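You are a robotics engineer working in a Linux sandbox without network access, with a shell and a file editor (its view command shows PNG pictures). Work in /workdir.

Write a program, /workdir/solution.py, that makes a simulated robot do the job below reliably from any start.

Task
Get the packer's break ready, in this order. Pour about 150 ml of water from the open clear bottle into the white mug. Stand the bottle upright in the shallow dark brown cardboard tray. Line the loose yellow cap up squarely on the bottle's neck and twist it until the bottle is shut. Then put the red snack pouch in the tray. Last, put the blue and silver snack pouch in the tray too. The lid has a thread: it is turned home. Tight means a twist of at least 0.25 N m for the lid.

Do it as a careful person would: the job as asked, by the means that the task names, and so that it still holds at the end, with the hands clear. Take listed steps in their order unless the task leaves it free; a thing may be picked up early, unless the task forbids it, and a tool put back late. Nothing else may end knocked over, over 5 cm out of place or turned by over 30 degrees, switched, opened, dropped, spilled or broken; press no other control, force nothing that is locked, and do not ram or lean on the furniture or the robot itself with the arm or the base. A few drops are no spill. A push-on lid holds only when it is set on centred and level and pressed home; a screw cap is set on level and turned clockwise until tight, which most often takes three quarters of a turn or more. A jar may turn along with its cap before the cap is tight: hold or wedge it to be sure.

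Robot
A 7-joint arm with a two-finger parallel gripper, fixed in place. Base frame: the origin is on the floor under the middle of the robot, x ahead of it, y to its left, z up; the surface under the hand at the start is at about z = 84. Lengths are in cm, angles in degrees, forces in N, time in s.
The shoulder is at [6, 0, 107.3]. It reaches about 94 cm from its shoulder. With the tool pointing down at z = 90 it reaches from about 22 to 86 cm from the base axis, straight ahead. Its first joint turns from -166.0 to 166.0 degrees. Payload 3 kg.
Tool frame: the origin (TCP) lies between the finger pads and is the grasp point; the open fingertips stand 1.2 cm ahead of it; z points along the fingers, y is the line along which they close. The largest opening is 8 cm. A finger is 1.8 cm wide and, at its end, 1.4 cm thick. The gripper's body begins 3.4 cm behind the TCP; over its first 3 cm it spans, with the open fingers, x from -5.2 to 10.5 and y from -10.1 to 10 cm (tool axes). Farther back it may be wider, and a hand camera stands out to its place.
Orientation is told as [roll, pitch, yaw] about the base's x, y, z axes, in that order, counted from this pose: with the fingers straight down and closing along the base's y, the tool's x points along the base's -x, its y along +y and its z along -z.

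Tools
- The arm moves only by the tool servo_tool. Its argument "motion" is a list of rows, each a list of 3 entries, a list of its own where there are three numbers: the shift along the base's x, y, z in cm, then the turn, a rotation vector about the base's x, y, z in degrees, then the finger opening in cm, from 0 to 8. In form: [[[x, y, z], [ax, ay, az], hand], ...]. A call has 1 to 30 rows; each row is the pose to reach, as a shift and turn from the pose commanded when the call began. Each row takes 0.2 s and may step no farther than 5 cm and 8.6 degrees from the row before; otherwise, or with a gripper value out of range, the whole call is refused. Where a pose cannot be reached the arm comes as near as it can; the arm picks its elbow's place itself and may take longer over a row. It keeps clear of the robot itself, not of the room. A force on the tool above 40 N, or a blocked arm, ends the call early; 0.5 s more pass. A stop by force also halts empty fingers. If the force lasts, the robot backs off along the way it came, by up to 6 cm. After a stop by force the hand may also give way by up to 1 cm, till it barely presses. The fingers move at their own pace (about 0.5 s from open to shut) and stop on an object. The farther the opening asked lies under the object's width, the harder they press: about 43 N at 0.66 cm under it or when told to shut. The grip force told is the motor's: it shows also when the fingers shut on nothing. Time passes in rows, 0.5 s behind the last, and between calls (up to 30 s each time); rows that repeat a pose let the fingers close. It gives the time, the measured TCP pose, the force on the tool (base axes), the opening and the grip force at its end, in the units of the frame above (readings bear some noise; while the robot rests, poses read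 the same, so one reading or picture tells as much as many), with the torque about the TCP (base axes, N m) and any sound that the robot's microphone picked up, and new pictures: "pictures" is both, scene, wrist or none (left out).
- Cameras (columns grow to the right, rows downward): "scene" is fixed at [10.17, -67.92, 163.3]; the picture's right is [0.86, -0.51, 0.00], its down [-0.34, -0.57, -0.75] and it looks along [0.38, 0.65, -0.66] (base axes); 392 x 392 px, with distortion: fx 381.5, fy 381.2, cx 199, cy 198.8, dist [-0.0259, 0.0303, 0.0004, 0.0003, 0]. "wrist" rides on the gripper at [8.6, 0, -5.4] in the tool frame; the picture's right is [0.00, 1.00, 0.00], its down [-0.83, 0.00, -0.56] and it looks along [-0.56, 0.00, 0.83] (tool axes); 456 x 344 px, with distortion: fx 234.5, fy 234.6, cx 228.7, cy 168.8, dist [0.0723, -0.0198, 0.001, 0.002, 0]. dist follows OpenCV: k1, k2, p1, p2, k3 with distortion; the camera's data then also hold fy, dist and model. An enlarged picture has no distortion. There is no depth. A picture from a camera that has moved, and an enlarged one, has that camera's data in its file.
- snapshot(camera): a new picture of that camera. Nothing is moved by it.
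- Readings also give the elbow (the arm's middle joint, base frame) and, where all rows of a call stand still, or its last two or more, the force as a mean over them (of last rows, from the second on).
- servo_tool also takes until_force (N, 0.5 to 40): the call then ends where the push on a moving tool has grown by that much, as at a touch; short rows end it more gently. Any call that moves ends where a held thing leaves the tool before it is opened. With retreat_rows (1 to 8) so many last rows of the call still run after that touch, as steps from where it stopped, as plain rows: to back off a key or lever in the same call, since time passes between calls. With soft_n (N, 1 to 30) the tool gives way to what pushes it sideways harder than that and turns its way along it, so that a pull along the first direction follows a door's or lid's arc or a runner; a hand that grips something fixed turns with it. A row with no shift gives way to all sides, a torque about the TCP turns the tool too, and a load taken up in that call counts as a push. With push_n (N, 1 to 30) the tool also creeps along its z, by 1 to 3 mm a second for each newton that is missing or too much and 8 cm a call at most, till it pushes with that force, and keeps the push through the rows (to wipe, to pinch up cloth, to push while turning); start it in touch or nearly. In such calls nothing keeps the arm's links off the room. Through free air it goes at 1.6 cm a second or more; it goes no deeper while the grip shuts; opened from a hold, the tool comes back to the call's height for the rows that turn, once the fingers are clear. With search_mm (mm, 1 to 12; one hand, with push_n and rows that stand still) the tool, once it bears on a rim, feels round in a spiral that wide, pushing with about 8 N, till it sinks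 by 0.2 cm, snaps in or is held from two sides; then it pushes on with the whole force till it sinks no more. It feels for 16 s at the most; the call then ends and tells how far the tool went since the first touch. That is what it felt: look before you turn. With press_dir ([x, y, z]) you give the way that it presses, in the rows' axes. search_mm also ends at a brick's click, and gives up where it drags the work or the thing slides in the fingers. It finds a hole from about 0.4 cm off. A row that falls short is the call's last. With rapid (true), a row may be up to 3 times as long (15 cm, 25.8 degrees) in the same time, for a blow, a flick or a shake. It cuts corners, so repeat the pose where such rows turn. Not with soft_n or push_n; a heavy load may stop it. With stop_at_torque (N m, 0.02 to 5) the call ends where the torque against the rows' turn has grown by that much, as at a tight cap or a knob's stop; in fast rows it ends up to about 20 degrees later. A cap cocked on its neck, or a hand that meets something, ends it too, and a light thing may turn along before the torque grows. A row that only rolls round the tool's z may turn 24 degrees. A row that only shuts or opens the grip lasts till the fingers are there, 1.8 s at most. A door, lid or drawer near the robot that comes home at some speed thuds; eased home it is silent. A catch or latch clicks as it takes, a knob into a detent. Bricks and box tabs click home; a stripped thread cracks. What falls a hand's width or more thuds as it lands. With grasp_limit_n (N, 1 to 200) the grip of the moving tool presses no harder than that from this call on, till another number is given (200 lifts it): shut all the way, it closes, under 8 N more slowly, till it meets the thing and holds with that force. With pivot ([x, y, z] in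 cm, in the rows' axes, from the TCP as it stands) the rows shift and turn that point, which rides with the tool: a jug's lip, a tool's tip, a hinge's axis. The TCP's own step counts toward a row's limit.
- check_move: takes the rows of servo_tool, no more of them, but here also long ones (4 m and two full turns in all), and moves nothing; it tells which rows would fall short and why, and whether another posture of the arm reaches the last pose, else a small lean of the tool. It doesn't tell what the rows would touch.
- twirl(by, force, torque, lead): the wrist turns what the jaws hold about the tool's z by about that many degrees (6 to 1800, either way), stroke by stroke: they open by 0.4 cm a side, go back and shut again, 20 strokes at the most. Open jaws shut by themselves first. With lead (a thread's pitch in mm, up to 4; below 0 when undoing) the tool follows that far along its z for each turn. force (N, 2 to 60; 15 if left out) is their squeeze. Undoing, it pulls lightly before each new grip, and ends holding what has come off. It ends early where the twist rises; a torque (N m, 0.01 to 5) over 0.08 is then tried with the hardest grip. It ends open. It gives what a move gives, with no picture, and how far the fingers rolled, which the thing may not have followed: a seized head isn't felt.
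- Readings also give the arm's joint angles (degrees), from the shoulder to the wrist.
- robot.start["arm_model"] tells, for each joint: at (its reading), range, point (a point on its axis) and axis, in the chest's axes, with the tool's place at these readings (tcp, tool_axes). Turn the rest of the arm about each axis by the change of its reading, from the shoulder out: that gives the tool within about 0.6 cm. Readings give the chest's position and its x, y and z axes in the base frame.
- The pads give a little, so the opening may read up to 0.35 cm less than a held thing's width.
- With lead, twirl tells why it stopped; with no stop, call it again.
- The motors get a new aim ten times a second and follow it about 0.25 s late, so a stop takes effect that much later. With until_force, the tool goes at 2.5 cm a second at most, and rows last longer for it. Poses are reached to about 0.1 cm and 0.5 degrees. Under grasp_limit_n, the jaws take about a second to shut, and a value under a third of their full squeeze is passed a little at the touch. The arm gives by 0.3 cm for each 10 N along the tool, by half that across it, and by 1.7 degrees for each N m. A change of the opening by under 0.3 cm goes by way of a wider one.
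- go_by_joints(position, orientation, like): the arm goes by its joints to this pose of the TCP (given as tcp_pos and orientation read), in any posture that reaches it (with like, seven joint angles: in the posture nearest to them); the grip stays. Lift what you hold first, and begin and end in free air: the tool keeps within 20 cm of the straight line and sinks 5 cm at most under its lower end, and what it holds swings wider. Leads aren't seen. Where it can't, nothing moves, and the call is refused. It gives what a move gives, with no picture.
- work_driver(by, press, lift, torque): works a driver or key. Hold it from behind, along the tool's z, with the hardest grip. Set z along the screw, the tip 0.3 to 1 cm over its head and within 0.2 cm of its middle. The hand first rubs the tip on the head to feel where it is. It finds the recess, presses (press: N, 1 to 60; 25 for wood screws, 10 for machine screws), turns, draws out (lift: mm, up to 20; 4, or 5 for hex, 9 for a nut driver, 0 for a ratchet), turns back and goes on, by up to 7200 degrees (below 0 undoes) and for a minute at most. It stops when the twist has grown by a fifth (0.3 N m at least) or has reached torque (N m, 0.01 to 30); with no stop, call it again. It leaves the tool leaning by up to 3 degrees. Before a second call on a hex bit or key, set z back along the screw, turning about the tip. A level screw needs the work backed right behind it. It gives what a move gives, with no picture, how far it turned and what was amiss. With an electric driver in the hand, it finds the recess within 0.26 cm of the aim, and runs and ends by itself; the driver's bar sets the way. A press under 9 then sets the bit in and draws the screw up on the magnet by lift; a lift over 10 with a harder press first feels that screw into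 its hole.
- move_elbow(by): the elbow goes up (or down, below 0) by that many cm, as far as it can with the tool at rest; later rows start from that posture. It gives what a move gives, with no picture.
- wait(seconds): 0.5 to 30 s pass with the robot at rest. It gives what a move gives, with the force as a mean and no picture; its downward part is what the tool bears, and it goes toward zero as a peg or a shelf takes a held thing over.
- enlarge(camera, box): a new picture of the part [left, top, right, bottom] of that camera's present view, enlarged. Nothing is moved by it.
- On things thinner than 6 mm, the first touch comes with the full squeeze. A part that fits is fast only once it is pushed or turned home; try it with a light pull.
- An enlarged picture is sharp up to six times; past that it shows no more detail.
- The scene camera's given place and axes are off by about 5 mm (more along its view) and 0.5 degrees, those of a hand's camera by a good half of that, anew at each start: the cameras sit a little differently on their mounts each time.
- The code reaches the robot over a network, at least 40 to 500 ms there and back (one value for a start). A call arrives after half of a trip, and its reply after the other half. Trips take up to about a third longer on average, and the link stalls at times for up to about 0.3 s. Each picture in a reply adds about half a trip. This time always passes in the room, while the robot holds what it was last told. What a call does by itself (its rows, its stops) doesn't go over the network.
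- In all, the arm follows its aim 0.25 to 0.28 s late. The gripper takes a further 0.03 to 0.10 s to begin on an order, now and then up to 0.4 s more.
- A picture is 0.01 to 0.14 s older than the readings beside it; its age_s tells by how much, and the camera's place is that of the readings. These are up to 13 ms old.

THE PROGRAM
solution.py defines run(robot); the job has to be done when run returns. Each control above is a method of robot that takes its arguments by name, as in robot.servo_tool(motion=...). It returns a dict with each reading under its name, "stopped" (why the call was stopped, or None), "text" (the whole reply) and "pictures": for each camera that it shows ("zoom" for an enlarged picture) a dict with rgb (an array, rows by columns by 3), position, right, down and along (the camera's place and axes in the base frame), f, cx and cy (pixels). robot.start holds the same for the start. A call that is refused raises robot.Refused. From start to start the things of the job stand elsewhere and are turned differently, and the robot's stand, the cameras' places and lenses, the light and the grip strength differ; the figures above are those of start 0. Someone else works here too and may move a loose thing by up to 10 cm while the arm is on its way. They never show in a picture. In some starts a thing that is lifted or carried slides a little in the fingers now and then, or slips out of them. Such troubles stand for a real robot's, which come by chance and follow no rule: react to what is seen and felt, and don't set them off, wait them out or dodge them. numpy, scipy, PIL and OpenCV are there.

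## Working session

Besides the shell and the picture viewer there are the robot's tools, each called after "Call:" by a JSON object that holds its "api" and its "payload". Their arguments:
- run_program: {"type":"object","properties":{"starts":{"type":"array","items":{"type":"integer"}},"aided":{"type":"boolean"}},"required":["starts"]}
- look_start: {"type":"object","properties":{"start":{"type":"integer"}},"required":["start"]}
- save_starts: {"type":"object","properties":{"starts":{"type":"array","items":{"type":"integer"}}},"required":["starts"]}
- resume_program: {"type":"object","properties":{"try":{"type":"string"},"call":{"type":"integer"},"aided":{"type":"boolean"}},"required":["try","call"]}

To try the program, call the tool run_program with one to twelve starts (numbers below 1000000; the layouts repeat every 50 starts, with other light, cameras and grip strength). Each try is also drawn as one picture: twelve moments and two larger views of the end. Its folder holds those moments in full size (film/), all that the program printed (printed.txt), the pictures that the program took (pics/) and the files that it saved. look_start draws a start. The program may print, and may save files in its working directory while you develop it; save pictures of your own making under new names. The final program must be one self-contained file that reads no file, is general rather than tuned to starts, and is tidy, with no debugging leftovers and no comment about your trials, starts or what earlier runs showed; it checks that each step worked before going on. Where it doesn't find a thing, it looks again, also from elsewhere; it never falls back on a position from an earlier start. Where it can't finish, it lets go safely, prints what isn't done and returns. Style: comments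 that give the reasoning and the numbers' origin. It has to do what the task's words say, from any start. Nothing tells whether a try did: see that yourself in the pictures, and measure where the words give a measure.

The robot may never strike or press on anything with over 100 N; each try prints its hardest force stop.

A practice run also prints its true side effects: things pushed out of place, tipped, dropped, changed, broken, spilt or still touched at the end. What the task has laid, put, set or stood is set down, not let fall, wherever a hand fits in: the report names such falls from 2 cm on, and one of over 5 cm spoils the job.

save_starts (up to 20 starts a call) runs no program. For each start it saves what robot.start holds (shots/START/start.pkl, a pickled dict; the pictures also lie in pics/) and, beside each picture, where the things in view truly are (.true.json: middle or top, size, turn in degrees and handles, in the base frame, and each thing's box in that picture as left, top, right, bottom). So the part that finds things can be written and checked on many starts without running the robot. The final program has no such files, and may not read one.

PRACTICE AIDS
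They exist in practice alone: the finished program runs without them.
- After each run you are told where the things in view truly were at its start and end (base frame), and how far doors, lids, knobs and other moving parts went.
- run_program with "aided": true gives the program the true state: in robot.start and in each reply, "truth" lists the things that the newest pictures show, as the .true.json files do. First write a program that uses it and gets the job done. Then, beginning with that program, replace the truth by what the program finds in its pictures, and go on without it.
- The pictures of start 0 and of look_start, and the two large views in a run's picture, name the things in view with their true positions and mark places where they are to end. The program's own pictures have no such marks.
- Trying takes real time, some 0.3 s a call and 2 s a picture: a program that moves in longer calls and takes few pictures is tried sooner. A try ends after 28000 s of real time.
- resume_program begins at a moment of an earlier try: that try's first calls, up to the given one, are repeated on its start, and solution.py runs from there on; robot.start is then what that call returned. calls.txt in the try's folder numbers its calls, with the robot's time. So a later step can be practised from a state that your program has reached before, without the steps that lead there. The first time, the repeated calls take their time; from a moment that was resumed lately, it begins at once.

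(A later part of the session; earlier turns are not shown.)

```bash
cd /workdir; cat src/p2_plan.py
```

```text
# ------------------------------------------------------------------ the arm's build
# Lengths and ranges are those of robot.start['arm_model'].

SHOULDER = np.array([6.0, 0.0, 107.3])
UPPER_ARM, FOREARM, HAND = np.array([[8.25, 0, 31.6], [-8.25, 0, 38.4], [-8.8, 0, 20.7]])
JOINT_AXES = (2, 1, 2, 1, 2, 1, 2)
# Narrowed for joint 4, which stretches the arm straight at 27, and where joints 4 and 6 would
# fold the arm onto itself.
JOINT_LOW, JOINT_HIGH = np.array([[-164, -99, -164, 27, -164, -33, -209], [164, 99, 164, 168, 164, 155, 119]])


def arm_frames(joints):
    """Elbow, wrist, TCP and the axes behind each joint, for any array of postures."""
    frames = [turn(2, joints[..., 0])]
    for k in range(1, 7):
        frames.append(frames[-1] @ turn(JOINT_AXES[k], joints[..., k]))
    elbow = SHOULDER + frames[2] @ UPPER_ARM
    wrist = elbow + frames[3] @ FOREARM
    return elbow, wrist, wrist + frames[5] @ HAND, frames


def unwound(joints):
    middle = (JOINT_LOW + JOINT_HIGH) / 2
    return (joints - middle + 180) % 360 - 180 + middle


def postures(tcps, axes):
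    """Postures that reach these poses, and for each the number of its pose.

    With joint 7 chosen, the wrist's distance gives joint 4, its direction as the hand
    sees it joints 5 and 6, and the turn that is left the three joints of the shoulder.
    """
    q7 = np.arange(JOINT_LOW[6] + 8, JOINT_HIGH[6], 9.0)
    sixth = axes[:, None] @ turn(2, -q7)
    wrist = tcps[:, None] - sixth @ HAND - SHOULDER
    upper, fore = length(UPPER_ARM), length(FOREARM)
    found = []
    with np.errstate(invalid='ignore', divide='ignore'):
        q4 = np.degrees(np.arccos((length(wrist) ** 2 - upper ** 2 - fore ** 2) / (2 * upper * fore))
                        + np.arccos(UPPER_ARM @ FOREARM / (upper * fore)))
        u = UPPER_ARM @ turn(1, q4) + FOREARM
        v = np.einsum('...ji,...j->...i', sixth, wrist)
        twist = np.degrees(np.arcsin(-v[..., 1] / u[..., 0]))
        for q5 in (twist, 180 - twist):
            q6 = np.degrees(np.arctan2(u[..., 0] * np.cos(np.radians(q5)), u[..., 2])
                            - np.arctan2(v[..., 0], v[..., 2]))
            third = sixth @ turn(1, -q6) @ turn(2, -q5) @ turn(1, -q4)
            for side in (1, -1):
                shoulder = np.degrees([np.arctan2(side * third[..., 1, 2], side * third[..., 0, 2]),
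                                       side * np.arccos(third[..., 2, 2]),
                                       np.arctan2(side * third[..., 2, 1], -side * third[..., 2, 0])])
                found.append(np.stack([*shoulder, q4, q5, q6, q7 + 0 * q4], axis=-1))
    joints = unwound(np.concatenate(found, axis=1))
    # Both shoulder branches give the same shape of arm; the one that faces the work is kept.
    inside = ((joints > JOINT_LOW) & (joints < JOINT_HIGH)).all(-1) & (abs(joints[..., 2]) < 110)
    return joints[inside], np.nonzero(inside)[0]


def nudged(joints, tcps, axes):
    """Take postures to nearby poses by the least joint motion, as servo_tool does.

    Returns them with how far each still misses.
    """
    for _ in range(4):
        elbow, wrist, tcp, frames = arm_frames(joints)
        hinges = np.stack([frame[..., axis] for frame, axis in zip(frames, JOINT_AXES)], axis=1)
        levers = tcp[:, None] - np.stack(np.broadcast_arrays(*[SHOULDER] * 3, elbow, wrist, wrist, tcp), axis=1)
        rates = np.concatenate([np.radians(np.cross(hinges, levers)), hinges], axis=-1)
        miss = np.hstack([tcps - tcp, turn_between(frames[6], axes)])
        change = rates @ np.linalg.solve(np.swapaxes(rates, 1, 2) @ rates + 1e-4 * np.eye(6), miss[..., None])
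        joints = joints + np.clip(change[..., 0], -30, 30)
    return joints, length(miss)


def tool_axes(azimuth, lean, roll=180):
    """Fingers that lean from straight down toward an azimuth and close along a level line.

    At roll 180 the camera is on the upper side.
    """
    return turn(2, azimuth) @ turn(1, -np.asarray(lean)) @ turn(2, roll) @ FINGERS_DOWN


def waypoints(end):
    """Postures by which to leave or reach one: over it, and all round with the hand leaning alike."""
    _, _, tcp, frames = arm_frames(end)
    inward = (SHOULDER - tcp) * [1, 1, 0] / length(SHOULDER - tcp)
    over = np.array([tcp + rise * (UP + slope * inward) for rise in (4, 9, 15, 24) for slope in (0, 0.5, 1.5)])
    over, _ = nudged(np.tile(end, (len(over), 1)), over, frames[6])
    # Five joints are strewn at random; the last two then give the hand its lean.
    joints = np.random.default_rng(0).uniform([-160, -60, -110, 55, -160, 0, 0], [160, 70, 110, 155, 160, 0, 0],
                                              (5000, 7))
    up, wanted = arm_frames(joints)[3][4][:, 2], frames[6][2]
    bend = np.arccos((wanted[2] / np.hypot(up[:, 0], up[:, 2])).clip(-1, 1)) * (-1) ** np.arange(len(up))
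    joints[:, 5] = np.degrees(np.arctan2(up[:, 0], up[:, 2]) + bend)
    up = arm_frames(joints)[3][5][:, 2]
    joints[:, 6] = np.degrees(np.arctan2(up[:, 1], up[:, 0]) - np.arctan2(wanted[1], wanted[0]))
    joints = unwound(joints)
    reach = arm_frames(joints)[2] - SHOULDER    # kept to the space that the survey has seen
    return np.vstack([over, joints[(reach[:, 0] > -10) & (length(reach) < 80) & (abs(reach[:, 2] - 17) < 17)]])


# ------------------------------------------------------------------ the room

# Upright rounded blocks: [x, y, half length, half width, rounding, bottom, top].
ROBOT_BLOCKS = np.array([[6, 0, 0, 0, 9, 0, 114],           # the arm's base
                         [-15, 17, 0, 0, 3, 0, 150],        # the mast beside it
                         [-14, 17, 9, 11, 2, 144, 164]])    # and the mast's head
BLOCKS = {
    'bottle': [[0, 0, 0, 0, BOTTLE_RADIUS, 0, 15.5], [0, 0, 0, 0, 2.5, 0, 18], [0, 0, 0, 0, 1.7, 0, 22]],
    'mug': [[0, 0, 0, 0, MUG_RADIUS, 0, MUG_HEIGHT], [5, 0, 2, 0, 0.7, 0, 9]],
    'tray': [[s * 9.8, 0, 0, 6.3, 0.2, 0, TRAY_HEIGHT] for s in (1, -1)]
    + [[0, s * 6.3, 9.8, 0, 0.2, 0, TRAY_HEIGHT] for s in (1, -1)],
    'cap': [[0, 0, 0, 0, CAP_RADIUS, 0, CAP_HEIGHT]],
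    'red': [[0.2, 0, 0.7, 0, 2.3, 0, 10], [0, -1.2, 2.2, 0, 1.1, 0, 14.1]],
    'blue': [[-0.2, 0, 0.4, 0, 2.3, 0, 8], [0, -1.2, 2.0, 0, 1.2, 0, 11]]}
# Balls [x, y, z, radius] in tool axes: open fingers, palm, back, camera and plugs, wrist.
HAND_BALLS = np.array(
    [[0, side * y, z, radius] for side in (1, -1) for y, z, radius in ((4.7, 0.3, 1.0), (5.4, -1.9, 1.3))]
    + [[0, y, -5.4, 2.2] for y in np.linspace(-8.2, 8.2, 7)]
    + [[0, y, -7.8, 3.1] for y in np.linspace(-7.2, 7.2, 5)]
    + [[9.6, 0, -6.6, 2.1], [6.8, 0, -7.5, 1.3], [4.6, 0, -8.2, 1.3], [-3.6, 0, -5.8, 2.3], [0, 7, -11, 1.8]]
    + [[0, 0, -13, 4.8], [1.2, -6.8, -14, 2.7], [-1.2, -6.8, -14, 2.7], [0, 0, -19.5, 6], [0, 0, -25.5, 4.8]])
# The things as balls [x, y, z, radius], for when they are carried.
BALLS = {
    'bottle': [[0, 0, z, BOTTLE_RADIUS] for z in (2.4, 5, 8, 11, 13.5)] + [[0, 0, 17, 2.3], [0, 0, 20, 1.6]],
    'cap': [[0, 0, 1, CAP_RADIUS]],
    'red': [[x, 0, z, 2.25] for x in (-0.6, 0.9) for z in (1.8, 5, 8)] + [[x, -1.2, 12.7, 1.3] for x in (-2, 0, 2)],
    'blue': [[x, 0, z, 2.25] for x in (-0.7, 0.2) for z in (1.8, 5)] + [[x, -1.1, 9.5, 1.4] for x in (-1.8, 0, 1.8)]}
MAP_CORNER, MAP_SIZE = np.array([-60, -120, BENCH]), (180, 240, 60)     # 1 cm cells round the reach

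# What the hand holds: its foot and its own axes in tool axes, and whether the hold is known to be poor.
Load = namedtuple('Load', 'name foot axes poor', defaults=[False])
# A way for the hand, pose by pose, and the posture in which to begin it.
Plan = namedtuple('Plan', 'cost way details joints')
NO_WAY = 100.0          # the cost of a later step for which no plan is known yet


def hand_body(tcps, axes, load):
    """Centres and radii of the balls that fill the hand and its load, for each pose."""
    balls = HAND_BALLS
    if load:
        carried = np.array(BALLS[load.name])
        balls = np.vstack([balls, np.c_[load.foot + carried[:, :3] @ load.axes.T, carried[:, 3]]])
    return tcps[:, None] + balls[:, :3] @ np.swapaxes(axes, 1, 2), balls[:, 3]


def arm_body(joints):
    """The same for the arm. The forearm is thick at both ends and bows out to one side before the wrist."""
    elbow, wrist, _, frames = arm_frames(joints)
    along, aside = frames[4][..., 2], frames[4][..., 1]
    centres, radii = zip((elbow, 8), (elbow + 0.3 * (SHOULDER - elbow), 8), (wrist - 1.5 * aside, 6),
                         (wrist + 7 * aside, 5.5), (wrist - 10 * along + 6 * aside, 4.5),
                         (wrist - 20 * along, 6), (wrist - 29 * along, 6.5))
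    return np.stack(centres, axis=1), np.array(radii)


def crowding(gaps):
    """How hemmed in a ball is: near 0 in the open, infinite at a hit.

    A graze is dear but allowed, or a few mm of error could undo what an earlier step counted on.
    """
    return np.where(gaps > -0.3, 3 * np.exp(-gaps.clip(0) / 0.9) + 25 * ramp(gaps, 0.25, -0.3), np.inf)


def block_distance(points, blocks):
    blocks = np.asarray(blocks, float)
    points = points[..., None, :]
    level = length(np.maximum(abs(points[..., :2] - blocks[:, :2]) - blocks[:, 2:4], 0)) - blocks[:, 4]
    upright = np.maximum(blocks[:, 5] - points[..., 2], points[..., 2] - blocks[:, 6])
    return np.where((level > 0) & (upright > 0), np.hypot(level, upright), np.maximum(level, upright)).min(-1)


def stereo_points(left, right):
    """The surface points that two overlapping views both show."""
    focal, columns, rows = 235.0, 680, 480
    base = right.position - left.position
    x = base / length(base)
    y = np.cross(left.axes[2] + right.axes[2], x)
    y /= length(y)
    # Both are redrawn as from parallel cameras. The matcher is blind in the first columns.
    v, u = np.mgrid[:rows, :columns]
    rays = ((u - columns / 2 - 50)[..., None] * x + (v - rows / 2)[..., None] * y) / focal + np.cross(x, y)
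    images, clear = [], []
    for view in (left, right):
        pixels = view.pixels(view.position + rays).astype(np.float32)
        rgb = cv2.remap(view.rgb, pixels, None, cv2.INTER_LINEAR, borderMode=cv2.BORDER_REPLICATE)
        images.append(np.clip(110 * rgb, 0, 255).astype(np.uint8))
        clear.append(cv2.erode(cv2.remap(view.clear, pixels, None, cv2.INTER_NEAREST), np.ones((7, 7))) > 0)
    matcher = cv2.StereoSGBM_create(8, 112, 5, P1=600, P2=3000, disp12MaxDiff=1, preFilterCap=31,
                                    uniquenessRatio=12, speckleWindowSize=80, speckleRange=1,
                                    mode=cv2.STEREO_SGBM_MODE_HH)
    shift = matcher.compute(*images) / 16
    good = (shift > 8) & clear[0] & clear[1][v, np.clip(u - shift, 0, columns - 1).astype(int)]
    return left.position + rays[good] * focal * length(base) / shift[good, None]


class Room:
    """Where things are, and which postures and ways keep clear of them."""

    def __init__(self):
        self.places = {}                    # of the job's things, but for the one in the hand
        self.clutter, self.mapped = np.full(MAP_SIZE, 99.0), False

    def supposing(self, **places):
        """The room as it would be with things at other places, or, for None, taken away."""
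        room = copy.copy(self)
        room.places = {name: place for name, place in {**self.places, **places}.items() if place is not None}
        return room

    def map_clutter(self, views):
        """Distances to whatever else stands on the bench, by stereo along a row of views."""
        votes = np.zeros(MAP_SIZE, np.uint8)
        for pair in zip(views, views[1:]):
            points = stereo_points(*pair)
            points = points[self.thing_distance(points) > 3]
            if 'tray' in self.places:       # its dark, plain floor gives false matches
                points = points[~self.over_tray(points)]
            cells = np.round(points - MAP_CORNER).astype(int)
            hit = np.zeros_like(votes)
            hit[tuple(cells[((cells >= 0) & (cells < MAP_SIZE)).all(1)].T)] = 1
            votes += ndimage.maximum_filter(hit, (1, 1, 3))
        # False matches don't repeat from pair to pair, or only in crumbs. The lowest cells
        # are the bench itself.
        solid = (votes >= 2) & (np.arange(MAP_SIZE[2]) > 3)
        lumps = ndimage.label(solid, np.ones((3, 3, 3)))[0]
        solid &= np.bincount(lumps.ravel())[lumps] > 40
        solid = np.maximum.accumulate(solid[..., ::-1], axis=2)[..., ::-1]
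        if solid.any():                     # stereo makes things a good cell too fat
            self.clutter, self.mapped = ndimage.distance_transform_edt(~solid) + 0.2, True

    def from_tray(self, points):
        """[x, y] of points in the tray's own axes."""
        return ((points - self.places['tray'][:3]) @ axes_of(self.places['tray']))[..., :2]

    def over_tray(self, points):
        return (abs(self.from_tray(points)) < TRAY_HALF).all(-1)

    def thing_distance(self, points, ignore=()):
        distance = np.full(points.shape[:-1], 99.0)
        for name, place in self.places.items():
            if name not in ignore:
                own = (points - place[:3]) @ axes_of(place)
                distance = np.minimum(distance, block_distance(own, BLOCKS[name]))
        return distance

    def gaps(self, centres, radii, ignore=(), off_bench=slice(None)):
        """How far each ball is from anything."""
        distance = np.minimum(self.thing_distance(centres, ignore), block_distance(centres, ROBOT_BLOCKS))
        distance = np.minimum(distance, ndimage.map_coordinates(
            self.clutter, np.moveaxis(centres - MAP_CORNER, -1, 0), order=1, mode='nearest'))
        distance[:, off_bench] = np.minimum(distance[:, off_bench], centres[:, off_bench, 2] - BENCH + 0.5)
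        return distance - radii

    def hand_strain(self, tcps, axes, load=None, ignore=()):
        """The load may come down to the bench, and a graze by it does the least harm."""
        own = len(HAND_BALLS)
        strains = crowding(self.gaps(*hand_body(tcps, axes, load), ignore, off_bench=slice(own)))
        return strains[:, :own].sum(1) + strains[:, own:].sum(1) / 2

    def arm_strain(self, joints):
        play = np.minimum(joints - JOINT_LOW, JOINT_HIGH - joints)
        near_ends = np.where(play > 2, 3 * np.exp(-play.clip(0) / 10) + 15 * ramp(play, 7, 2), np.inf)
        stretched = 15 * ramp(joints[:, 3], 42, 30)     # at 42 degrees, 6 mm of reach are left
        return near_ends.sum(1) + stretched + crowding(self.gaps(*arm_body(joints))).sum(1)

    def leeway(self, joints, load):
        """How far each ball of hand, load and arm is from anything, for each posture."""
        _, _, tcps, frames = arm_frames(joints)
        return np.c_[self.gaps(*hand_body(tcps, frames[6], load)), self.gaps(*arm_body(joints))]

    def strain(self, joints, **hand):
        """How uneasy postures are, from what is near and from joints close to their ends."""
        _, _, tcps, frames = arm_frames(joints)
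        return self.hand_strain(tcps, frames[6], **hand) + self.arm_strain(joints)

    def follow(self, joints, tcps, axes, **hand):
        """Run postures along their ways. Returns the worst strain and the last postures."""
        worst = np.zeros(len(joints))
        for k in range(tcps.shape[1]):
            before = joints
            joints, miss = nudged(joints, tcps[:, k], axes[:, k])
            worst = np.maximum(worst, self.strain(joints, **hand) + (abs(joints - before).max(1) / 25) ** 4)
            worst[miss > 0.3] = np.inf
        return worst, joints

    def plans(self, options, **hand):
        """Plans for the options (dislike, way, details) that can be run, the easiest first.

        A way is tightest at its end, so postures are chosen there and run backward.
        """
        if not options:
            return []
        dislikes, ways, details = zip(*options)
        tcps, axes = (np.array([way[-1][part] for way in ways]) for part in (0, 1))
        cost = self.hand_strain(tcps, axes, **hand) + dislikes
        free = np.flatnonzero(np.isfinite(cost))
        joints, choice = postures(tcps[free], axes[free])
        choice = free[choice]
        cost = cost[choice] + self.arm_strain(joints)
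        order = np.argsort(cost)[:np.isfinite(cost).sum()]
        keep = [k for number in np.unique(choice[order]) for k in order[choice[order] == number][:9:2]]
        if not keep:
            return []
        joints, choice = joints[keep], choice[keep]
        tcps, axes = (np.array([[pose[part] for pose in ways[k][::-1]] for k in choice]) for part in (0, 1))
        worst, joints = self.follow(joints, tcps, axes, **hand)
        cost = worst + np.array(dislikes)[choice]
        return [Plan(cost[k], ways[choice[k]], details[choice[k]], joints[k])
                for k in np.argsort(cost) if np.isfinite(cost[k])]

    def least_cost(self, options, **hand):
        return min([NO_WAY] + [plan.cost for plan in self.plans(options, **hand)])

    def route(self, start, goal, load):
        """Postures to pass on the way to the goal, or None.

        Each part keeps a hand's breadth from things if it can, or most of what it has at the
        ends, since the arm follows such a way only to a few degrees. The bottle stays upright.
        """
        def room_at(joints):
            """Centimetres or degrees to spare, in all respects."""
            spare = [self.leeway(joints, load), joints - JOINT_LOW, JOINT_HIGH - joints]
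            if load and load.name == 'bottle':
                spare.append(20 - length(righting(arm_frames(joints)[3][6] @ load.axes[:, 2])))
            return np.column_stack(spare)

        def clear(a, b):
            """go_by_joints strays by 20 cm, sinks by 5 at most, and won't turn the tool the long way round."""
            joints = np.linspace(nodes[a], nodes[b], int(abs(nodes[b] - nodes[a]).max() / 2.5) + 2)
            _, _, tcps, (*_, axes) = arm_frames(joints)
            return (length(tcps - np.linspace(tcps[0], tcps[-1], len(tcps))).max() < 17
                    and length(turn_between(axes[:-1], axes[1:])).sum() < 200
                    and tcps[:, 2].min() > tcps[[0, -1], 2].min() - 4 and (room_at(joints) > needed).all())

        candidates = np.vstack([start, goal, waypoints(start), waypoints(goal)])
        spare = room_at(candidates)
        for margin in (6, 3, 1.5):
            needed = np.minimum((spare[:2] - abs(spare[:2]) / 4).min(0), margin)
            nodes = candidates[(spare > needed).all(1)]
            if clear(0, 1):
                return [goal]
            # Short hops are the likeliest to be clear. They are checked only once a path needs them.
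            hops = cdist(nodes, nodes)
            hops = csr_matrix(np.where(hops < 110, 1 + hops ** 2, 0))
            for _ in range(60):
                onward, path = dijkstra(hops, indices=1, return_predecessors=True)[1], [0]
                while onward[path[-1]] >= 0:
                    path.append(onward[path[-1]])
                blocked = [(b, a) for a, b in zip(path, path[1:]) if not clear(a, b)]
                for hop in blocked:
                    hops[hop] = np.inf
                if not blocked:
                    break
            if path[-1] == 1 and not blocked:
                stops = [0]
                while stops[-1] != 1:
                    stops.append(next(node for node in path[::-1] if clear(stops[-1], node)))
                return nodes[stops[1:]]
        return None
```

```bash
cd /workdir; cat src/p3_ways.py src/p4_arm.py
```

```text
# ------------------------------------------------------------------ holds and ways
# A way is a list of hand poses (tcp, axes). Each *_options function lists the ways in which
# a step can be done, as (dislike, way, details); the room picks among them.

AZIMUTHS = np.arange(-180, 180, 15)
CORNERS = list(product((1, -1), repeat=2))      # of the tray, as the signs of its own x and y
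RESTANDING = 12.0       # the cost of standing a pouch elsewhere first, to get another hold on it
GRIP_HEIGHT = 12.0      # on the bottle: under its shoulder, yet the level hand clears the tray's wall
CAP_LEAN = 34           # the camera then looks straight down, and the arm reaches a far tray
# Ways in to a grip, as steps (ahead, up) from it, along which the thing stays in the camera's view.
BOTTLE_WAY_IN = [(-7, 17), (-7, 11), (-5.5, 6), (-2, 1.5), (0, 0)]
CAP_WAY_IN = [(0, 18), (0, 12), (0, 7), (0, 2), (0, 0)]
POUCH_WAY_IN = [(-8, 18), (-6, 12), (-2.5, 7.5), (0, 0)]


def hold(name, point, azimuth, lean, roll=180):
    """The load that results from gripping a thing at this point and from this side of it."""
    axes = tool_axes(azimuth, lean, roll)
    return Load(name, -np.asarray(point, float) @ axes, axes.T)


# The TCP stops just short of the bottle's axis, which keeps the palm off it. Over the cap it
# is as high as lets the leaning fingertips clear the bench.
BOTTLE_HOLDS = [(dislike, hold('bottle', [-short, 0, GRIP_HEIGHT], 0, lean))
                for dislike, short, lean in ((0, 0.5, 90), (2, 0.7, 75))]
CAP_HOLD = hold('cap', [-0.2, 0, 1.67], 0, CAP_LEAN)


def hand_at(load, place):
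    """The hand's pose at which its load has this place, or each of many places."""
    axes = axes_of(place) @ load.axes.T
    return place[..., :3] - axes @ load.foot, axes


def way_to(load, place, steps):
    tcp, axes = hand_at(load, place)
    ahead = axes[:, 2] * [1, 1, 0]          # shrinks to nothing as the fingers point down
    return [(tcp + forward * ahead + up * UP, axes) for forward, up in steps]


def way_down(load, place, slant=0):
    """Straight down from over the tray's wall. Higher up a slant spares the reach of the arm."""
    return way_to(load, place, [(-8 * slant, 17.5), (-3 * slant, 12), (0, 7.2), (0, 3.5), (0, 0)])


def way_in(load, place, yaw):
    """The way to a grip. A round thing may be taken from any side, which `yaw` picks."""
    if load.name in POUCH_SLICES:
        return way_to(load, place, POUCH_WAY_IN)
    return way_to(load, place_at(place, yaw), BOTTLE_WAY_IN if load.name == 'bottle' else CAP_WAY_IN)


def grip_options(holds, place):
    """What lies is taken from straight above, or the fingers would not get past its widest part."""
    if place[4]:
        holds = [(dislike + 30 * ramp(length(righting(-hand_at(load, place)[1][:, 2])), 20, 40), load)
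                 for dislike, load in holds]
    return [(dislike, way_in(load, place, yaw), (load, yaw))
            for dislike, load in holds for yaw in ([0] if load.name in POUCH_SLICES else AZIMUTHS)]


def view_options(room, name, distance, load):
    """Pairs of poses from which the wrist camera sees a thing, past the bottle if that is in the hand."""
    point = placed(LOOKS[name].height * UP[None], room.places[name])[0]
    if load:
        turned = [(0, hand_at(load, place_at(point, yaw))[1]) for yaw in AZIMUTHS]
        # The bottle fills the middle of the picture, out to a slope of 0.4 of 0.92.
        sights = [([0.58 * side, down, 1], [0.72 * side, down, 1]) for side in (1, -1) for down in (0.05, 0.15)]
    else:                                   # a slanting view shows the sides of things too
        turned = [(abs(lean - 50) / 12, tool_axes(yaw, lean)) for yaw in AZIMUTHS for lean in (22, 36, 50, 64)]
        sights = [([0, 0.15, 1], [0.2, -0.2, 1])]
    options = []
    for (dislike, axes), pair in product(turned, sights):
        cameras = point - distance * np.array(pair) @ CAMERA_AXES @ axes.T
        in_the_way = room.gaps(np.linspace(point, cameras, 14)[2:], 3.0, [name], off_bench=slice(0)) < 0
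        options.append((dislike + 12 * in_the_way.mean(), [(at - axes @ CAMERA_AT, axes) for at in cameras], None))
    return options


def pouring_pose(load, mug, yaw, tip):
    """The hand's pose with the bottle tipped sideways and its lip over the middle of the mug.

    A stream drifts onward from there by about as much as a trickle creeps back along the neck. The lip
    comes down only as the hand, which swings down beside the mug, leaves room: to 4 cm over the rim.
    """
    side = 1 if tip > 0 else -1
    height = np.interp(abs(tip), (0, 20, 40, 60, 72, 80, 92), (37, 36, 31, 23, 16, 14, 13.3))
    foot = mug[:3] + height * UP - turn(2, yaw) @ turn(0, tip) @ [0, -1.1 * side, BOTTLE_HEIGHT]
    return hand_at(load, place_at(foot, yaw, tip))


def pour_options(load, mug):
    tips = np.array([0.1, 20, 40, 50, 60, 66, 72, 80, 92])
    return [(0, [pouring_pose(load, mug, yaw, tip) for tip in side * tips], (yaw, side))
            for yaw in AZIMUTHS for side in (1, -1)]


def floor_place(tray, x, y, yaw=0.0):
    """The place on the tray's floor at [x, y] of its own axes."""
    return place_at(placed(np.array([[x, y, TRAY_CARD]]), tray)[0], yaw)


def corner_place(tray, corner, gap, yaw=0.0):
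    """The bottle's place in a corner, this far from both walls."""
    return floor_place(tray, *(np.array(corner) * (TRAY_HALF - TRAY_CARD - BOTTLE_RADIUS - gap)), yaw)


def stand_options(load, tray, dislikes):
    """Down to the floor well clear of the walls, and then across into a corner."""
    return [(dislike, way_down(load, corner_place(tray, corner, 1.5, yaw))
             + [hand_at(load, corner_place(tray, corner, 0.4, yaw))], (corner, yaw))
            for corner, dislike in dislikes.items() for yaw in AZIMUTHS]


def flip_strokes(cap, yaw):
    """Two strokes turn a cap over, by way of its edge: each as far as the bench lets the hand lean.

    A stroke comes down to the grip, lifts, swings round the cap's middle, and comes down too far.
    """
    flat, on_edge, strokes = CAP_HEIGHT / 2, CAP_RADIUS, []
    for before, after, point, first, last in ((flat, on_edge, [0.5, 0, 1], -30, 54),
                                              (on_edge, flat, [0.9, 0, 0.25], -31, 49)):
        middle = hold('cap', point, 0, first).foot
        steps = zip((before + 0.5, before, 2.8, 2.8, 2.8, after - 0.4),
                    tool_axes(yaw, [first, first, first, 10, last, last]))
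        strokes.append([(cap[:3] + height * UP - axes @ middle, axes) for height, axes in steps])
    return strokes


def flip_options(cap):
    return [(0, way_in(CAP_HOLD, cap, yaw) + flip_strokes(cap, yaw)[0][::-1], yaw) for yaw in AZIMUTHS]


def on_neck(bottle, yaw):
    """The cap's place when its rim is level with the bottle's mouth."""
    return place_at(bottle[:3] + BOTTLE_HEIGHT * UP, yaw)


def screw_options(load, bottle):
    """To beside the neck, where the camera sees both cap and ring, onto it, and one stroke round."""
    return [((100 - stroke) / 20,
             way_to(load, on_neck(bottle, yaw), [(-10, 7), (-10, 1.5), (0, 1.5)])
             + [hand_at(load, on_neck(bottle, yaw - part)) for part in np.linspace(0, stroke, 6)], (yaw, stroke))
            for yaw in AZIMUTHS for stroke in (100, 70, 45)]


def shift_options(moves):
    """For each (dislike, point, shift): with the fingertips to the point, on by the shift, and away."""
    options = []
    for (dislike, point, shift), yaw, lean in product(moves, AZIMUTHS, (CAP_LEAN, 50, 66)):
        way = way_to(hold('cap', [-0.2, 0, 1.1], 0, lean), place_at(point, yaw), [(-8, 8), (-4, 3), (0, 0)])
        options.append((dislike + lean / 30, way + [(tcp + shift, axes) for tcp, axes in way[::-1]], shift))
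    return options


def topple_options(cap):
    """Against the upper half of a cap that stands on its edge, from either side."""
    axis = axes_of(cap)[:, 2]
    return shift_options([(0, cap[:3] + CAP_HEIGHT / 2 * axis - 3 * side + 2 * UP, 4 * side) for side in (axis, -axis)])


def drag_options(room, name, spots):
    """With a fallen pouch toward one of these spots, to where it has room and can be gripped.

    Lengthwise it follows fingers that press on it. Sideways it would roll, so they get behind it.
    """
    balls, place, moves = np.array(BALLS[name]), room.places[name], []
    across, _, along = axes_of(place).T
    for spot, distance in product(spots, (7, 14)):
        toward = (spot - place[:3] - 5 * along) * [1, 1, 0]
        shift = toward * distance / max(length(toward), distance)
        track = placed(balls[:, :3], np.linspace(place, place + place_at(shift), 9))
        gaps = room.gaps(track, balls[:, 3], [name], off_bench=slice(0)).min(1)
        if length(shift) > 4 and gaps.min() > min(gaps[0], 0) - 0.3:
            sideways = across @ shift / length(shift)
            point = place[:3] + 5 * along + FALLEN[name][0] * (1 - sideways ** 2 / 2) * UP - 2.5 * sideways * across
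            gripping = room.least_cost(grip_options(pouch_holds(name), place + place_at(shift)), ignore=[name])
            moves.append((gripping + 6 * ramp(gaps[-1], 12, 0) + length(point + shift - SHOULDER) / 5, point, shift))
    return shift_options(sorted(moves, key=itemgetter(0))[:8])


@lru_cache
def pouch_holds(name):
    """(dislike, load) for the ways of holding a pouch.

    Toward its top a pouch is a wedge that would squirt out of the fingers. Across its side seams
    it has a waist and flares above that, so it hangs there even if it slides; but the higher or
    the more askew that grip, the sooner it twists out. Front and back are parallel only lower down.
    """
    slices = POUCH_SLICES[name]
    belly, waist = POUCH_GRIPS[name]
    skin = pouch_skin(name, np.linspace(0, slices[-1, 0], 15))
    sweep = np.concatenate([skin - drop * UP for drop in np.arange(0, 8, 0.5)])

    def deepest(dislike, grips, *side):
        """The palm, 3.4 cm behind the TCP, must pass the pouch by 4.5 mm as the hand comes down."""
        for height, short in grips:
            load = hold(name, pouch_skin(name, [height]).mean(0) - short * heading(side[0]), *side)
            across, _, along = (load.foot + sweep @ load.axes.T).T
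            hand = np.where(abs(across) < 2.5, -2.95, -3.6 - 0.5 * across.clip(0, 2.5))
            if (along > hand)[(across > -6) & (across < 12)].all():
                return [(dislike + 4 * max(height - waist, 0), load)]
        return []

    by_seams = list(product(np.arange(waist, slices[-1, 0] - 2.2, 0.3), (0, 0.3)))
    by_belly = [(belly, short) for short in (0.3, 0.5, 0.7)]
    leans = [(lean, 180) for lean in (0, 20, 30, 40, 54, 70, 82)] + [(20, 0), (40, 0)]
    holds = []
    for side, skew, (lean, roll) in product((90, -90), (0, 10, -10), leans):
        holds += deepest(lean / 100 + (roll == 0) + abs(skew) / 2.5, by_seams, side + skew, lean, roll)
    for side, skew, lean in product((0, 180), (0, 15, -15, 30, -30), (76, 88)):
        holds += deepest(abs(skew) / 15, by_belly, side + skew, lean)
    return holds


class Stowage:
    """Which hold and which spot in the tray suit the pouches that are still to go in."""

    # A pouch's middle keeps 3.2 cm from the walls, or 3 with its flat side to an end wall. The spots
    # between the others are not counted on in advance, which leaves some in reserve for the last pouch.
    SPOTS = [*product(range(-6, 7, 2), (-2.9, 2.9)), (-6.6, 0), (-1, 0), (1, 0), (6.6, 0)]
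    RESERVE = [*product((-6.6, -5, -3, -1, 1, 3, 5, 6.6), (-3.2, 3.2)), *product((-6.6, -4, 0, 4, 6.6), (-1.5, 1.5))]

    def __init__(self, room, names, held=None):
        tray, spots = room.places['tray'], self.SPOTS + self.RESERVE * (len(names) == 1)
        self.slots = np.array([[floor_place(tray, *spot, tray[3] + yaw) for yaw in AZIMUTHS] for spot in spots])
        self.names = names
        self.tables = []                    # for each pouch its holds, with the arm's cost at each slot
        for name in names:
            grips = self.handiest_grips(room, name) if name in room.places else [(0, held)]
            room = room.supposing(**{name: None})
            self.tables.append([(load, cost + self.arm_costs(room, load)) for cost, load in grips])

    @staticmethod
    def handiest_grips(room, name):
        grips = {}
        for plan in room.plans(grip_options(pouch_holds(name), room.places[name]), ignore=[name]):
            if len(grips) < 16:
                grips.setdefault(id(plan.details[0]), (plan.cost, plan.details[0]))
        first = RESTANDING + min([NO_WAY / 10] + [cost for cost, _ in grips.values()])
        return [*grips.values(), *((first + dislike, load) for dislike, load in pouch_holds(name) if dislike < 1)]

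    def arm_costs(self, room, load):
        """Over the tray's wall the arm must stretch the most, and at its floor it is nearest to things."""
        places = np.array([self.slots + place_at(7.2 * UP), self.slots])
        joints, choice = postures(*hand_at(load, places.reshape(-1, 5)))
        costs = np.full(places.shape[:3], np.inf)
        np.minimum.at(costs.ravel(), choice, room.arm_strain(joints))
        return costs.max(0)

    def choices(self, room, number=0):
        """(cost, load, slot) for a pouch, the best first, counting in the pouch that follows it."""
        table = self.tables[number]
        costs = np.array([cost for _, cost in table])
        for (load, _), cost in zip(table, costs):
            within = np.isfinite(cost)
            cost[within] += room.hand_strain(*hand_at(load, self.slots[within]), load, [load.name])
        found = [(costs[:, spot, yaw].min(), table[costs[:, spot, yaw].argmin()][0], slots[yaw])
                 for spot, slots in enumerate(self.slots) for yaw in np.argsort(costs[:, spot].min(0))[:3]]
        found = sorted((choice for choice in found if np.isfinite(choice[0])), key=itemgetter(0))
        if number + 1 == len(self.tables):
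            return found
        both, unhindered = [], self.least_cost(room.supposing(**{self.names[number]: None}), number + 1)
        for cost, load, slot in found:
            if len(both) > 3 and cost + unhindered + 3 > both[0][0]:    # the rest can gain but little
                break
            # A pouch hangs a little aslant between the fingers, and rocks over by up to 1.3 cm when let go.
            rooms = [room.supposing(**{load.name: slot + place_at(aside * heading(slot[3]))}) for aside in (-1.3, 1.3)]
            both.append((cost + np.mean([self.least_cost(then, number + 1) for then in rooms]), load, slot))
            both.sort(key=itemgetter(0))
        return both

    def workable(self, room):
        """(cost, plans) for those choices for the first pouch to which there is a way down."""
        for cost, load, slot in self.choices(room):
            plans = room.plans([(cost + slant, way_down(load, slot, slant), (load, slot, slant)) for slant in (0, 1)],
                               load=load, ignore=[load.name])
            if plans:
                yield cost, plans

    def plans(self, room, count):
        """Plans for setting the first pouch down, from its best few choices."""
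        return sorted((plan for _, plans in islice(self.workable(room), count) for plan in plans), key=itemgetter(0))

    def cost(self, room):
        return next(self.workable(room), [NO_WAY * len(self.names)])[0]

    def least_cost(self, room, number=0):
        """A quicker guess at the cost, from the ends of the ways alone."""
        return min([NO_WAY * (len(self.names) - number)] + [cost for cost, _, _ in self.choices(room, number)])


# ------------------------------------------------------------------ the controls

class Arm:
    """The robot's controls in terms of poses.

    Rows are counted from the measured pose while the robot adds them to the commanded one.
    So each move takes up the error of the last, and a press lasts until it is taken back.
    """

    def __init__(self, robot):
        self.robot = robot
        self.opening = 8.0
        self.note(robot.start)

    def note(self, reply):
        """Keep a reply's readings. True unless the call was stopped."""
        self.tcp, self.joints = np.array(reply['tcp_pos']), np.array(reply['joint angles'])
        self.axes = Rotation.from_euler('xyz', reply['orientation'], degrees=True).as_matrix() @ FINGERS_DOWN
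        self.force = np.array(reply.get('mean force', reply['contact_force']))
        self.twist = reply['torque'][2]
        self.width, self.squeeze, self.stopped = reply['gripper_width'], reply['grasp_force'], reply['stopped']
        return not self.stopped

    def move(self, way, step=4.0, swing=7.0, rest=0, **options):
        """Go through a way by at most `step` cm and `swing` degrees a row. False if stopped."""
        poses, tcp, axes = [], self.tcp, self.axes
        for next_tcp, next_axes in way:
            shift, turning = next_tcp - tcp, turn_between(axes, next_axes)
            count = int(max(length(shift) / step, length(turning) / swing)) + 1
            poses += [(tcp + share * shift, turn_by(share * turning) @ axes)
                      for share in np.arange(1, count + 1) / count]
            tcp, axes = next_tcp, next_axes
        poses += poses[-1:] * rest
        for first in range(0, len(poses), 30):
            rows = [[(tcp - self.tcp).tolist(), turn_between(self.axes, axes).tolist(), self.opening]
                    for tcp, axes in poses[first:first + 30]]
            if not self.note(self.robot.servo_tool(motion=rows, **options)):
                return False
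        return True

    def shift(self, by, **options):
        return self.move([(self.tcp + by, self.axes)], **options)

    def grip(self, opening):
        self.opening = opening
        return self.shift(0)

    def take_posture(self, joints, halvings=2):
        """Go by the joints. A hop that is refused as a whole may still be made in parts."""
        _, _, tcp, frames = arm_frames(joints)
        with warnings.catch_warnings():     # a level hand has many equal sets of angles; any will do
            warnings.simplefilter('ignore')
            angles = Rotation.from_matrix(frames[6] @ FINGERS_DOWN).as_euler('xyz', degrees=True)
        try:
            return self.note(self.robot.go_by_joints(position=tcp.tolist(), orientation=angles.tolist(),
                                                     like=joints.tolist()))
        except self.robot.Refused:
            if not halvings:
                raise
        return all(self.take_posture(part, halvings - 1) for part in ((self.joints + joints) / 2, joints))

    def weigh(self, seconds):
        self.note(self.robot.wait(seconds=seconds))
        return -self.force[2]

    def mean_twist(self):
        return np.mean([self.robot.wait(seconds=0.5)['torque'][2] for _ in range(4)])
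```

```bash
cd /workdir; cat src/p5_skills.py
```

```text
# ------------------------------------------------------------------ looking, going, taking

TOUCH = 3.0             # a push that stands well clear of the force sensor's noise of 0.5 N
EMPTY = 0.8             # an opening at which nothing is between the fingers: even the cap is thicker
STIFFNESS = 25.0        # N per cm by which the arm gives, pressing down


class Worker:
    """What all steps of the job have in common."""

    def __init__(self, robot):
        self.robot, self.arm, self.room = robot, Arm(robot), Room()
        self.load = None
        self.free_spots = []                # where things stood, the bench is known to be bare
        self.grey = self.seat = None        # the wrist camera's colour cast and its place on the hand
        self.sightings = {}                 # for each thing the last views that agree on its place

    def as_view(self, picture, load=None):
        """A wrist picture, without the parts that the fingers and a load take up."""
        view = View(picture, self.grey, self.seat)
        axes = np.array([picture['right'], picture['down'], picture['along']]).T @ CAMERA_AXES
        bodies = finger_corners(self.arm.width)
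        if load:
            bodies += [load.foot + outline_of(load.name) @ load.axes.T]
        for body in bodies:
            view.hide(picture['position'] + (body - CAMERA_AT) @ axes.T)
        return view

    def snapshot(self):
        return self.robot.snapshot(camera='wrist')['pictures']['wrist']

    def look(self):
        return self.as_view(self.snapshot(), self.load)

    def sweep(self, radius, lean):
        """Pictures from along an arc high over the bench.

        The scene camera points into the midst of the work. The arc zigzags so that edges of
        any direction cross some baseline, and it ends short of the mast beside the robot.
        """
        scene = self.robot.start['pictures']['scene']
        aim = scene['position'] + scene['along'] * (BENCH - scene['position'][2]) / scene['along'][2] - SHOULDER
        middle = np.clip(np.degrees(np.arctan2(aim[1], aim[0])), -18, 18)
        self.travel([(np.maximum(self.arm.tcp, [-np.inf, -np.inf, 135]), self.arm.axes)])
        pictures = []
        for k, aside in enumerate(range(-70, 71, 10)):
            tcp = SHOULDER + (radius + 6 * (k % 2)) * heading(middle + aside) + 33 * UP
            axes = turn_by(0.3 * aside * heading(middle + aside)) @ tool_axes(middle + aside, lean)
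            joints, _ = postures(tcp[None], axes[None])
            # Left to itself the arm would wind joint 7 up to its end.
            with suppress(self.robot.Refused):
                self.check(self.arm.take_posture(min(joints, key=lambda q: abs(q[2]) + abs(q[4]) - q[6])))
            self.travel([(tcp, axes)])
            pictures.append(self.snapshot())
        if self.seat is None:
            self.grey, self.seat = grey_of(pictures), camera_seat(pictures)
        return pictures

    def find_in(self, pictures, names):
        """Note where the pictures of a sweep show these things. Returns those that they don't show."""
        views, missing = [self.as_view(picture) for picture in pictures], []
        for name in names:
            place = locate(views, name, place_at([SHOULDER[0] + 25, 0, BENCH]), 100)
            if place is None:
                missing.append(name)
            else:
                nearest = np.argsort([view.pixel_size(place[:3]) for view in views])[1:3]
                self.note_place(name, place, [self.as_view(pictures[k]) for k in nearest])
        return missing

    def survey(self, missing):
        """Find these things anywhere on the bench, and map what else stands there."""
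        for radius, lean in ((47, 40), (57, 52), (40, 25)):
            pictures = self.sweep(radius, lean)
            missing = self.find_in(pictures, missing)
            if not self.room.mapped:
                self.room.map_clutter([self.as_view(picture) for picture in pictures])
            if not missing:
                return
        raise Trouble('nowhere to be seen: ' + ', '.join(missing))

    def capped(self):
        return 'cap' in self.room.places and self.room.places['cap'][2] > BENCH + RING_HEIGHT

    def note_place(self, name, place, views):
        self.room.places[name], self.sightings[name] = place, views
        if name == 'cap' and self.capped():     # the cap hides the ring, and stands in for it
            self.room.places['bottle'][:2] = place[:2]

    def inspect(self, name, twice=True):
        """Go and look at a thing from two sides, and from farther off if it has gone. True if it has moved."""
        name = 'cap' if name == 'bottle' and self.capped() else name
        old = self.room.places[name]
        # The tray needs more distance to fit the picture, and a carried bottle to clear the bench.
        nearest = 24 + 6 * (name == 'tray') + 9 * bool(self.load)
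        for distance, reach in ((nearest, 13), (nearest + 10, 20), (nearest + 20, 35)):
            plan = self.go(self.room.plans(view_options(self.room, name, distance, self.load), load=self.load))
            if plan:
                views = [self.look()]
                self.travel(plan.way[1:], rest=2)
                views.append(self.look())
                place = locate(views, name, old, reach)
                if place is not None:
                    if self.load and name == 'mug':     # from so low down it often hides its handle
                        place[3] = old[3]
                    shift = distance_between(name, place, old)
                    moved = shift > distance / 22   # more than the camera errs by
                    if moved or not self.load:      # a glance past the bottle is the less exact
                        self.note_place(name, place, views)
                    if shift > 4 and twice:         # it was at the edge of these pictures
                        self.inspect(name, twice=False)
                    return moved
        if self.load:
            raise Trouble(f'the {name} is no longer to be seen')
        self.survey([name])
        return True

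    def still_there(self, name):
        """Sharpen a thing's place by a picture from where the hand is. False if it is missing there."""
        view, looks, old = self.look(), LOOKS[name], self.room.places[name]
        if np.isfinite(looks.match(view, old[None], looks.gap)).mean() < 0.55:
            return True
        place, score = fit([view], looks, old)
        # One view tells nothing along its own line of sight, and little of a pouch's yaw.
        sight = old[:3] + looks.height * axes_of(old)[:, 2] - view.position
        place[:2] -= sight[:2] * ((place - old)[:3] @ sight) / (sight @ sight)
        shifted = distance_between(name, place, old) > 1.5 and agreement([view], looks, old[None])[0] < 0.85 * score
        if shifted or score < 0.75 * looks.enough:
            return False
        views = self.sightings[name][-3:] + [view]
        self.note_place(name, fit(views, looks, old)[0] if name in POUCH_SLICES else place, views)
        return True

    def scene_place(self, name):
        """Where the scene camera shows a thing, or None. It is off by cm, but always by the same."""
        scene, old = self.robot.start['pictures']['scene'], self.room.places[name]
        grey, size = grey_of([scene]), scene['rgb'].shape[0]
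        left, top = np.clip(View(scene, grey).pixels(old[:3] + 5 * UP) - 70, 0, size - 140).astype(int).tolist()
        zoom = self.robot.enlarge(camera='scene', box=[left, top, left + 140, top + 140])['pictures']['zoom']
        return locate([View(zoom, grey)], name, old, 15)

    def load_foot(self):
        return self.arm.tcp + self.arm.axes @ self.load.foot

    def check_hold(self, slide):
        """See how far the bottle or cap has slid in the fingers, by up to `slide` either way."""
        places = np.array([place_at(self.load_foot() + share * slide) for share in np.linspace(-1, 1, 121)])
        scores = agreement([self.as_view(self.snapshot())], LOOKS[self.load.name], places)
        if scores.max() > 0.3:
            self.load = self.load._replace(foot=(places[scores.argmax(), :3] - self.arm.tcp) @ self.arm.axes)

    def barely_held(self):
        return EMPTY < self.arm.width < LEAST_WIDTH[self.load.name]

    def check(self, arrived):
        """Raise Trouble if the last move was stopped, or if the load has slipped out of its hold."""
        reason, load = self.arm.stopped, self.load
        if load and not arrived:
            self.arm.grip(0)
        if load and self.arm.width < EMPTY:
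            self.load = None
            self.room.places[load.name] = place_at([*self.arm.tcp[:2], BENCH])
            raise Trouble(f'the {load.name} is not in the fingers')
        if load and not load.poor and self.barely_held():
            self.load = load._replace(poor=True)
            raise Trouble(f'the {load.name} has slid in the fingers')
        if not arrived:
            raise Trouble(reason)

    def travel(self, way, **options):
        self.check(self.arm.move(way, **options))

    def go(self, plans):
        """Go to the start of the best plan that there is a clear route to. Returns it, or None."""
        def effort(plan):
            """A start should also be near, in the open, and without a twisted upper arm, which servo_tool winds up."""
            return (plan.cost + abs(plan.joints - self.arm.joints).max() / 100 + (plan.joints[2] / 90) ** 2
                    + 3 * ramp(self.room.leeway(plan.joints[None], self.load).min(), 4, 0))

        for plan in sorted(plans, key=effort)[:25]:
            route = self.room.route(self.arm.joints, plan.joints, self.load)
            if route is not None:
                with suppress(self.robot.Refused):
                    for joints in route:
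                        self.check(self.arm.take_posture(joints))
                    self.travel(plan.way[:1], rest=1)
                    return plan
        return None

    def go_over(self, name, options_at):
        """Bring the bottle to the start of a way that ends at a thing which someone may shift meanwhile.

        From there only the scene camera sees the thing, and the arm may be in its way. So what
        it tells is checked by the wrist camera.
        """
        for doubts in range(4):
            moved = self.inspect(name)
            before = self.scene_place(name)
            plan = self.go(self.room.plans(options_at(self.room.places[name]), load=self.load))
            if not plan:
                raise Trouble(f'no clear way to the {name}')
            after = self.scene_place(name)
            if before is None or (doubts and not moved):
                return plan
            if after is not None and distance_between(name, before, after) < 1:
                return plan
        raise Trouble(f'the {name} keeps moving')

    def close_in(self, load, yaw):
        """Follow the way in to a grip, looking on the way. Backs out if the thing is not there."""
        name = load.name
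        for stop in range(len(way_in(load, self.room.places[name], yaw)) - 1):
            way = way_in(load, self.room.places[name], yaw)
            self.travel([way[stop]], step=2.5, rest=2)
            if stop != 1 and not self.still_there(name):
                self.travel(way[stop::-1])
                return False
        return True

    def grips(self, name, holds):
        return self.room.plans(grip_options(holds, self.room.places[name]), ignore=[name])

    def grasp(self, name, holds):
        """Shut the fingers on a thing, by the handiest of some holds."""
        self.arm.grip(8)
        for _ in range(5):
            plan = self.go(self.grips(name, holds))
            if plan and self.close_in(*plan.details):
                break
            if not self.inspect(name) and not plan:
                raise Trouble(f'no clear way to the {name}')
        else:
            raise Trouble(f'the {name} is never where it was seen')
        load, yaw = plan.details
        tcp, axes = way_in(load, self.room.places[name], yaw)[-1]
        if name == 'cap':                   # it is so low that the fingers must feel for the bench
            self.arm.move([(tcp - 0.9 * UP, axes)], step=0.15, until_force=TOUCH)
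            if abs(self.arm.tcp[2] + 0.15 - tcp[2]) > 0.6:
                raise Trouble('the fingers did not meet the bench beside the cap')
            tcp[2] = self.arm.tcp[2] + 0.15
        self.arm.move([(tcp, axes)], until_force=TOUCH)
        if length(self.arm.tcp - tcp) > 0.6:
            raise Trouble(f'the hand met something short of the {name}')
        place = self.room.places.pop(name)
        self.free_spots.append([*place[:2], BENCH])
        foot = (place[:3] - self.arm.tcp) @ self.arm.axes
        self.load = load._replace(foot=np.array([foot[0], load.foot[1], foot[2]]))     # the fingers centre it
        self.arm.grip(0)
        if self.barely_held():
            self.release(place)
            raise Trouble(f'the {name} has twisted in the fingers')
        self.check(True)

    def lift(self):
        """Straight up, unless things or the arm's reach call for a slant."""
        arm, load = self.arm, self.load
        tcp, axes = arm.tcp, arm.axes
        ends = tcp + 12 * UP - np.outer([0, 6, 12], axes[:, 2] * [1, 1, 0])
        strains, _ = self.room.follow(np.tile(arm.joints, (3, 1)), np.linspace(tcp, ends, 7, axis=1)[:, 1:],
                                      np.tile(axes, (3, 6, 1, 1)), load=load)
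        arrived = arm.move([(ends[np.argmin(strains + [0, 1, 2])], axes)], step=2, rest=2)
        if self.barely_held():              # it would not last the way
            arm.move([(tcp + 8 * UP, axes), (tcp, axes)], step=0.5, until_force=TOUCH)
            self.release(place_at(self.free_spots[-1]))
            raise Trouble(f'the {load.name} has slid in the fingers')
        self.check(arrived)

    def take(self, name, holds):
        self.grasp(name, holds)
        self.lift()

    def press(self, force):
        for _ in range(4):
            if abs(self.arm.force[2] - force) > 1.5:
                self.check(self.arm.shift((self.arm.force[2] - force) / STIFFNESS * UP, step=0.2, rest=2))

    def push(self, name, options, opening):
        """Shift a thing on the bench with the fingertips, which come down on it or behind it."""
        plan = self.go(self.room.plans(options, ignore=[name]))
        if plan:
            self.arm.grip(opening)
            tcp, axes = plan.way[2]
            if not self.arm.move([plan.way[1], (tcp + 2 * UP, axes), (tcp - 1.5 * UP, axes)], step=0.3, until_force=TOUCH):
                self.press(6)
            self.arm.shift(plan.details, step=0.4, until_force=4 * TOUCH)
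            self.travel([(self.arm.tcp + 4 * UP, axes), plan.way[-1]], step=2)
            self.arm.grip(8)
            self.room.places[name][:3] += plan.details
            self.inspect(name)

    def drag_clear(self, name):
        spots = [*self.free_spots, *placed(circle(24, count=8), self.room.places['tray'])]     # all on the bench
        self.push(name, drag_options(self.room, name, spots), opening=3)

    def set_down(self, depth, step):
        """Lower the load until it bears on something, or by `depth`. Returns its foot's height."""
        self.arm.shift(-depth * UP, step=step, until_force=TOUCH)
        self.check(True)
        return self.load_foot()[2]

    def release(self, place, slant=0):
        """Open and leave by the way that the load came down."""
        way = way_down(self.load, place, slant)[::-1]
        self.room.places[self.load.name], self.load = place, None
        self.arm.grip(8)
        self.travel([(self.arm.tcp + tcp - way[0][0], self.arm.axes) for tcp, _ in way[1:]], step=2)

    def put_aside(self, dislike=lambda place: 0):
        """Stand the load on a free spot of the bench, or, if none can be reached, on what is under it."""
        load = self.load
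        places = [place_at(spot, yaw) for spot in self.free_spots for yaw in AZIMUTHS[::2]]
        plan = self.go(self.room.plans([(dislike(place), way_down(load, place), place[3]) for place in places],
                                       load=load))
        if plan:
            self.travel(plan.way[1:2], step=2.5)
        self.set_down(self.load_foot()[2] - BENCH + 2, step=0.5)
        self.release(place_at([*self.load_foot()[:2], BENCH], plan.details if plan else 0))

    def let_go(self):
        """Come up and away from whatever went on, and end with an empty hand."""
        arm, load = self.arm, self.load
        if not load:
            arm.grip(8)
        axes = turn_by(righting(arm.axes @ load.axes[:, 2])) @ arm.axes if load else arm.axes
        self.travel([(arm.tcp + np.clip(BENCH + 30 - arm.tcp[2], 2, 18) * UP, axes)], step=2)
        if load:
            self.put_aside(lambda place: length(place[:3] - self.free_spots[-1]) / 10)
```

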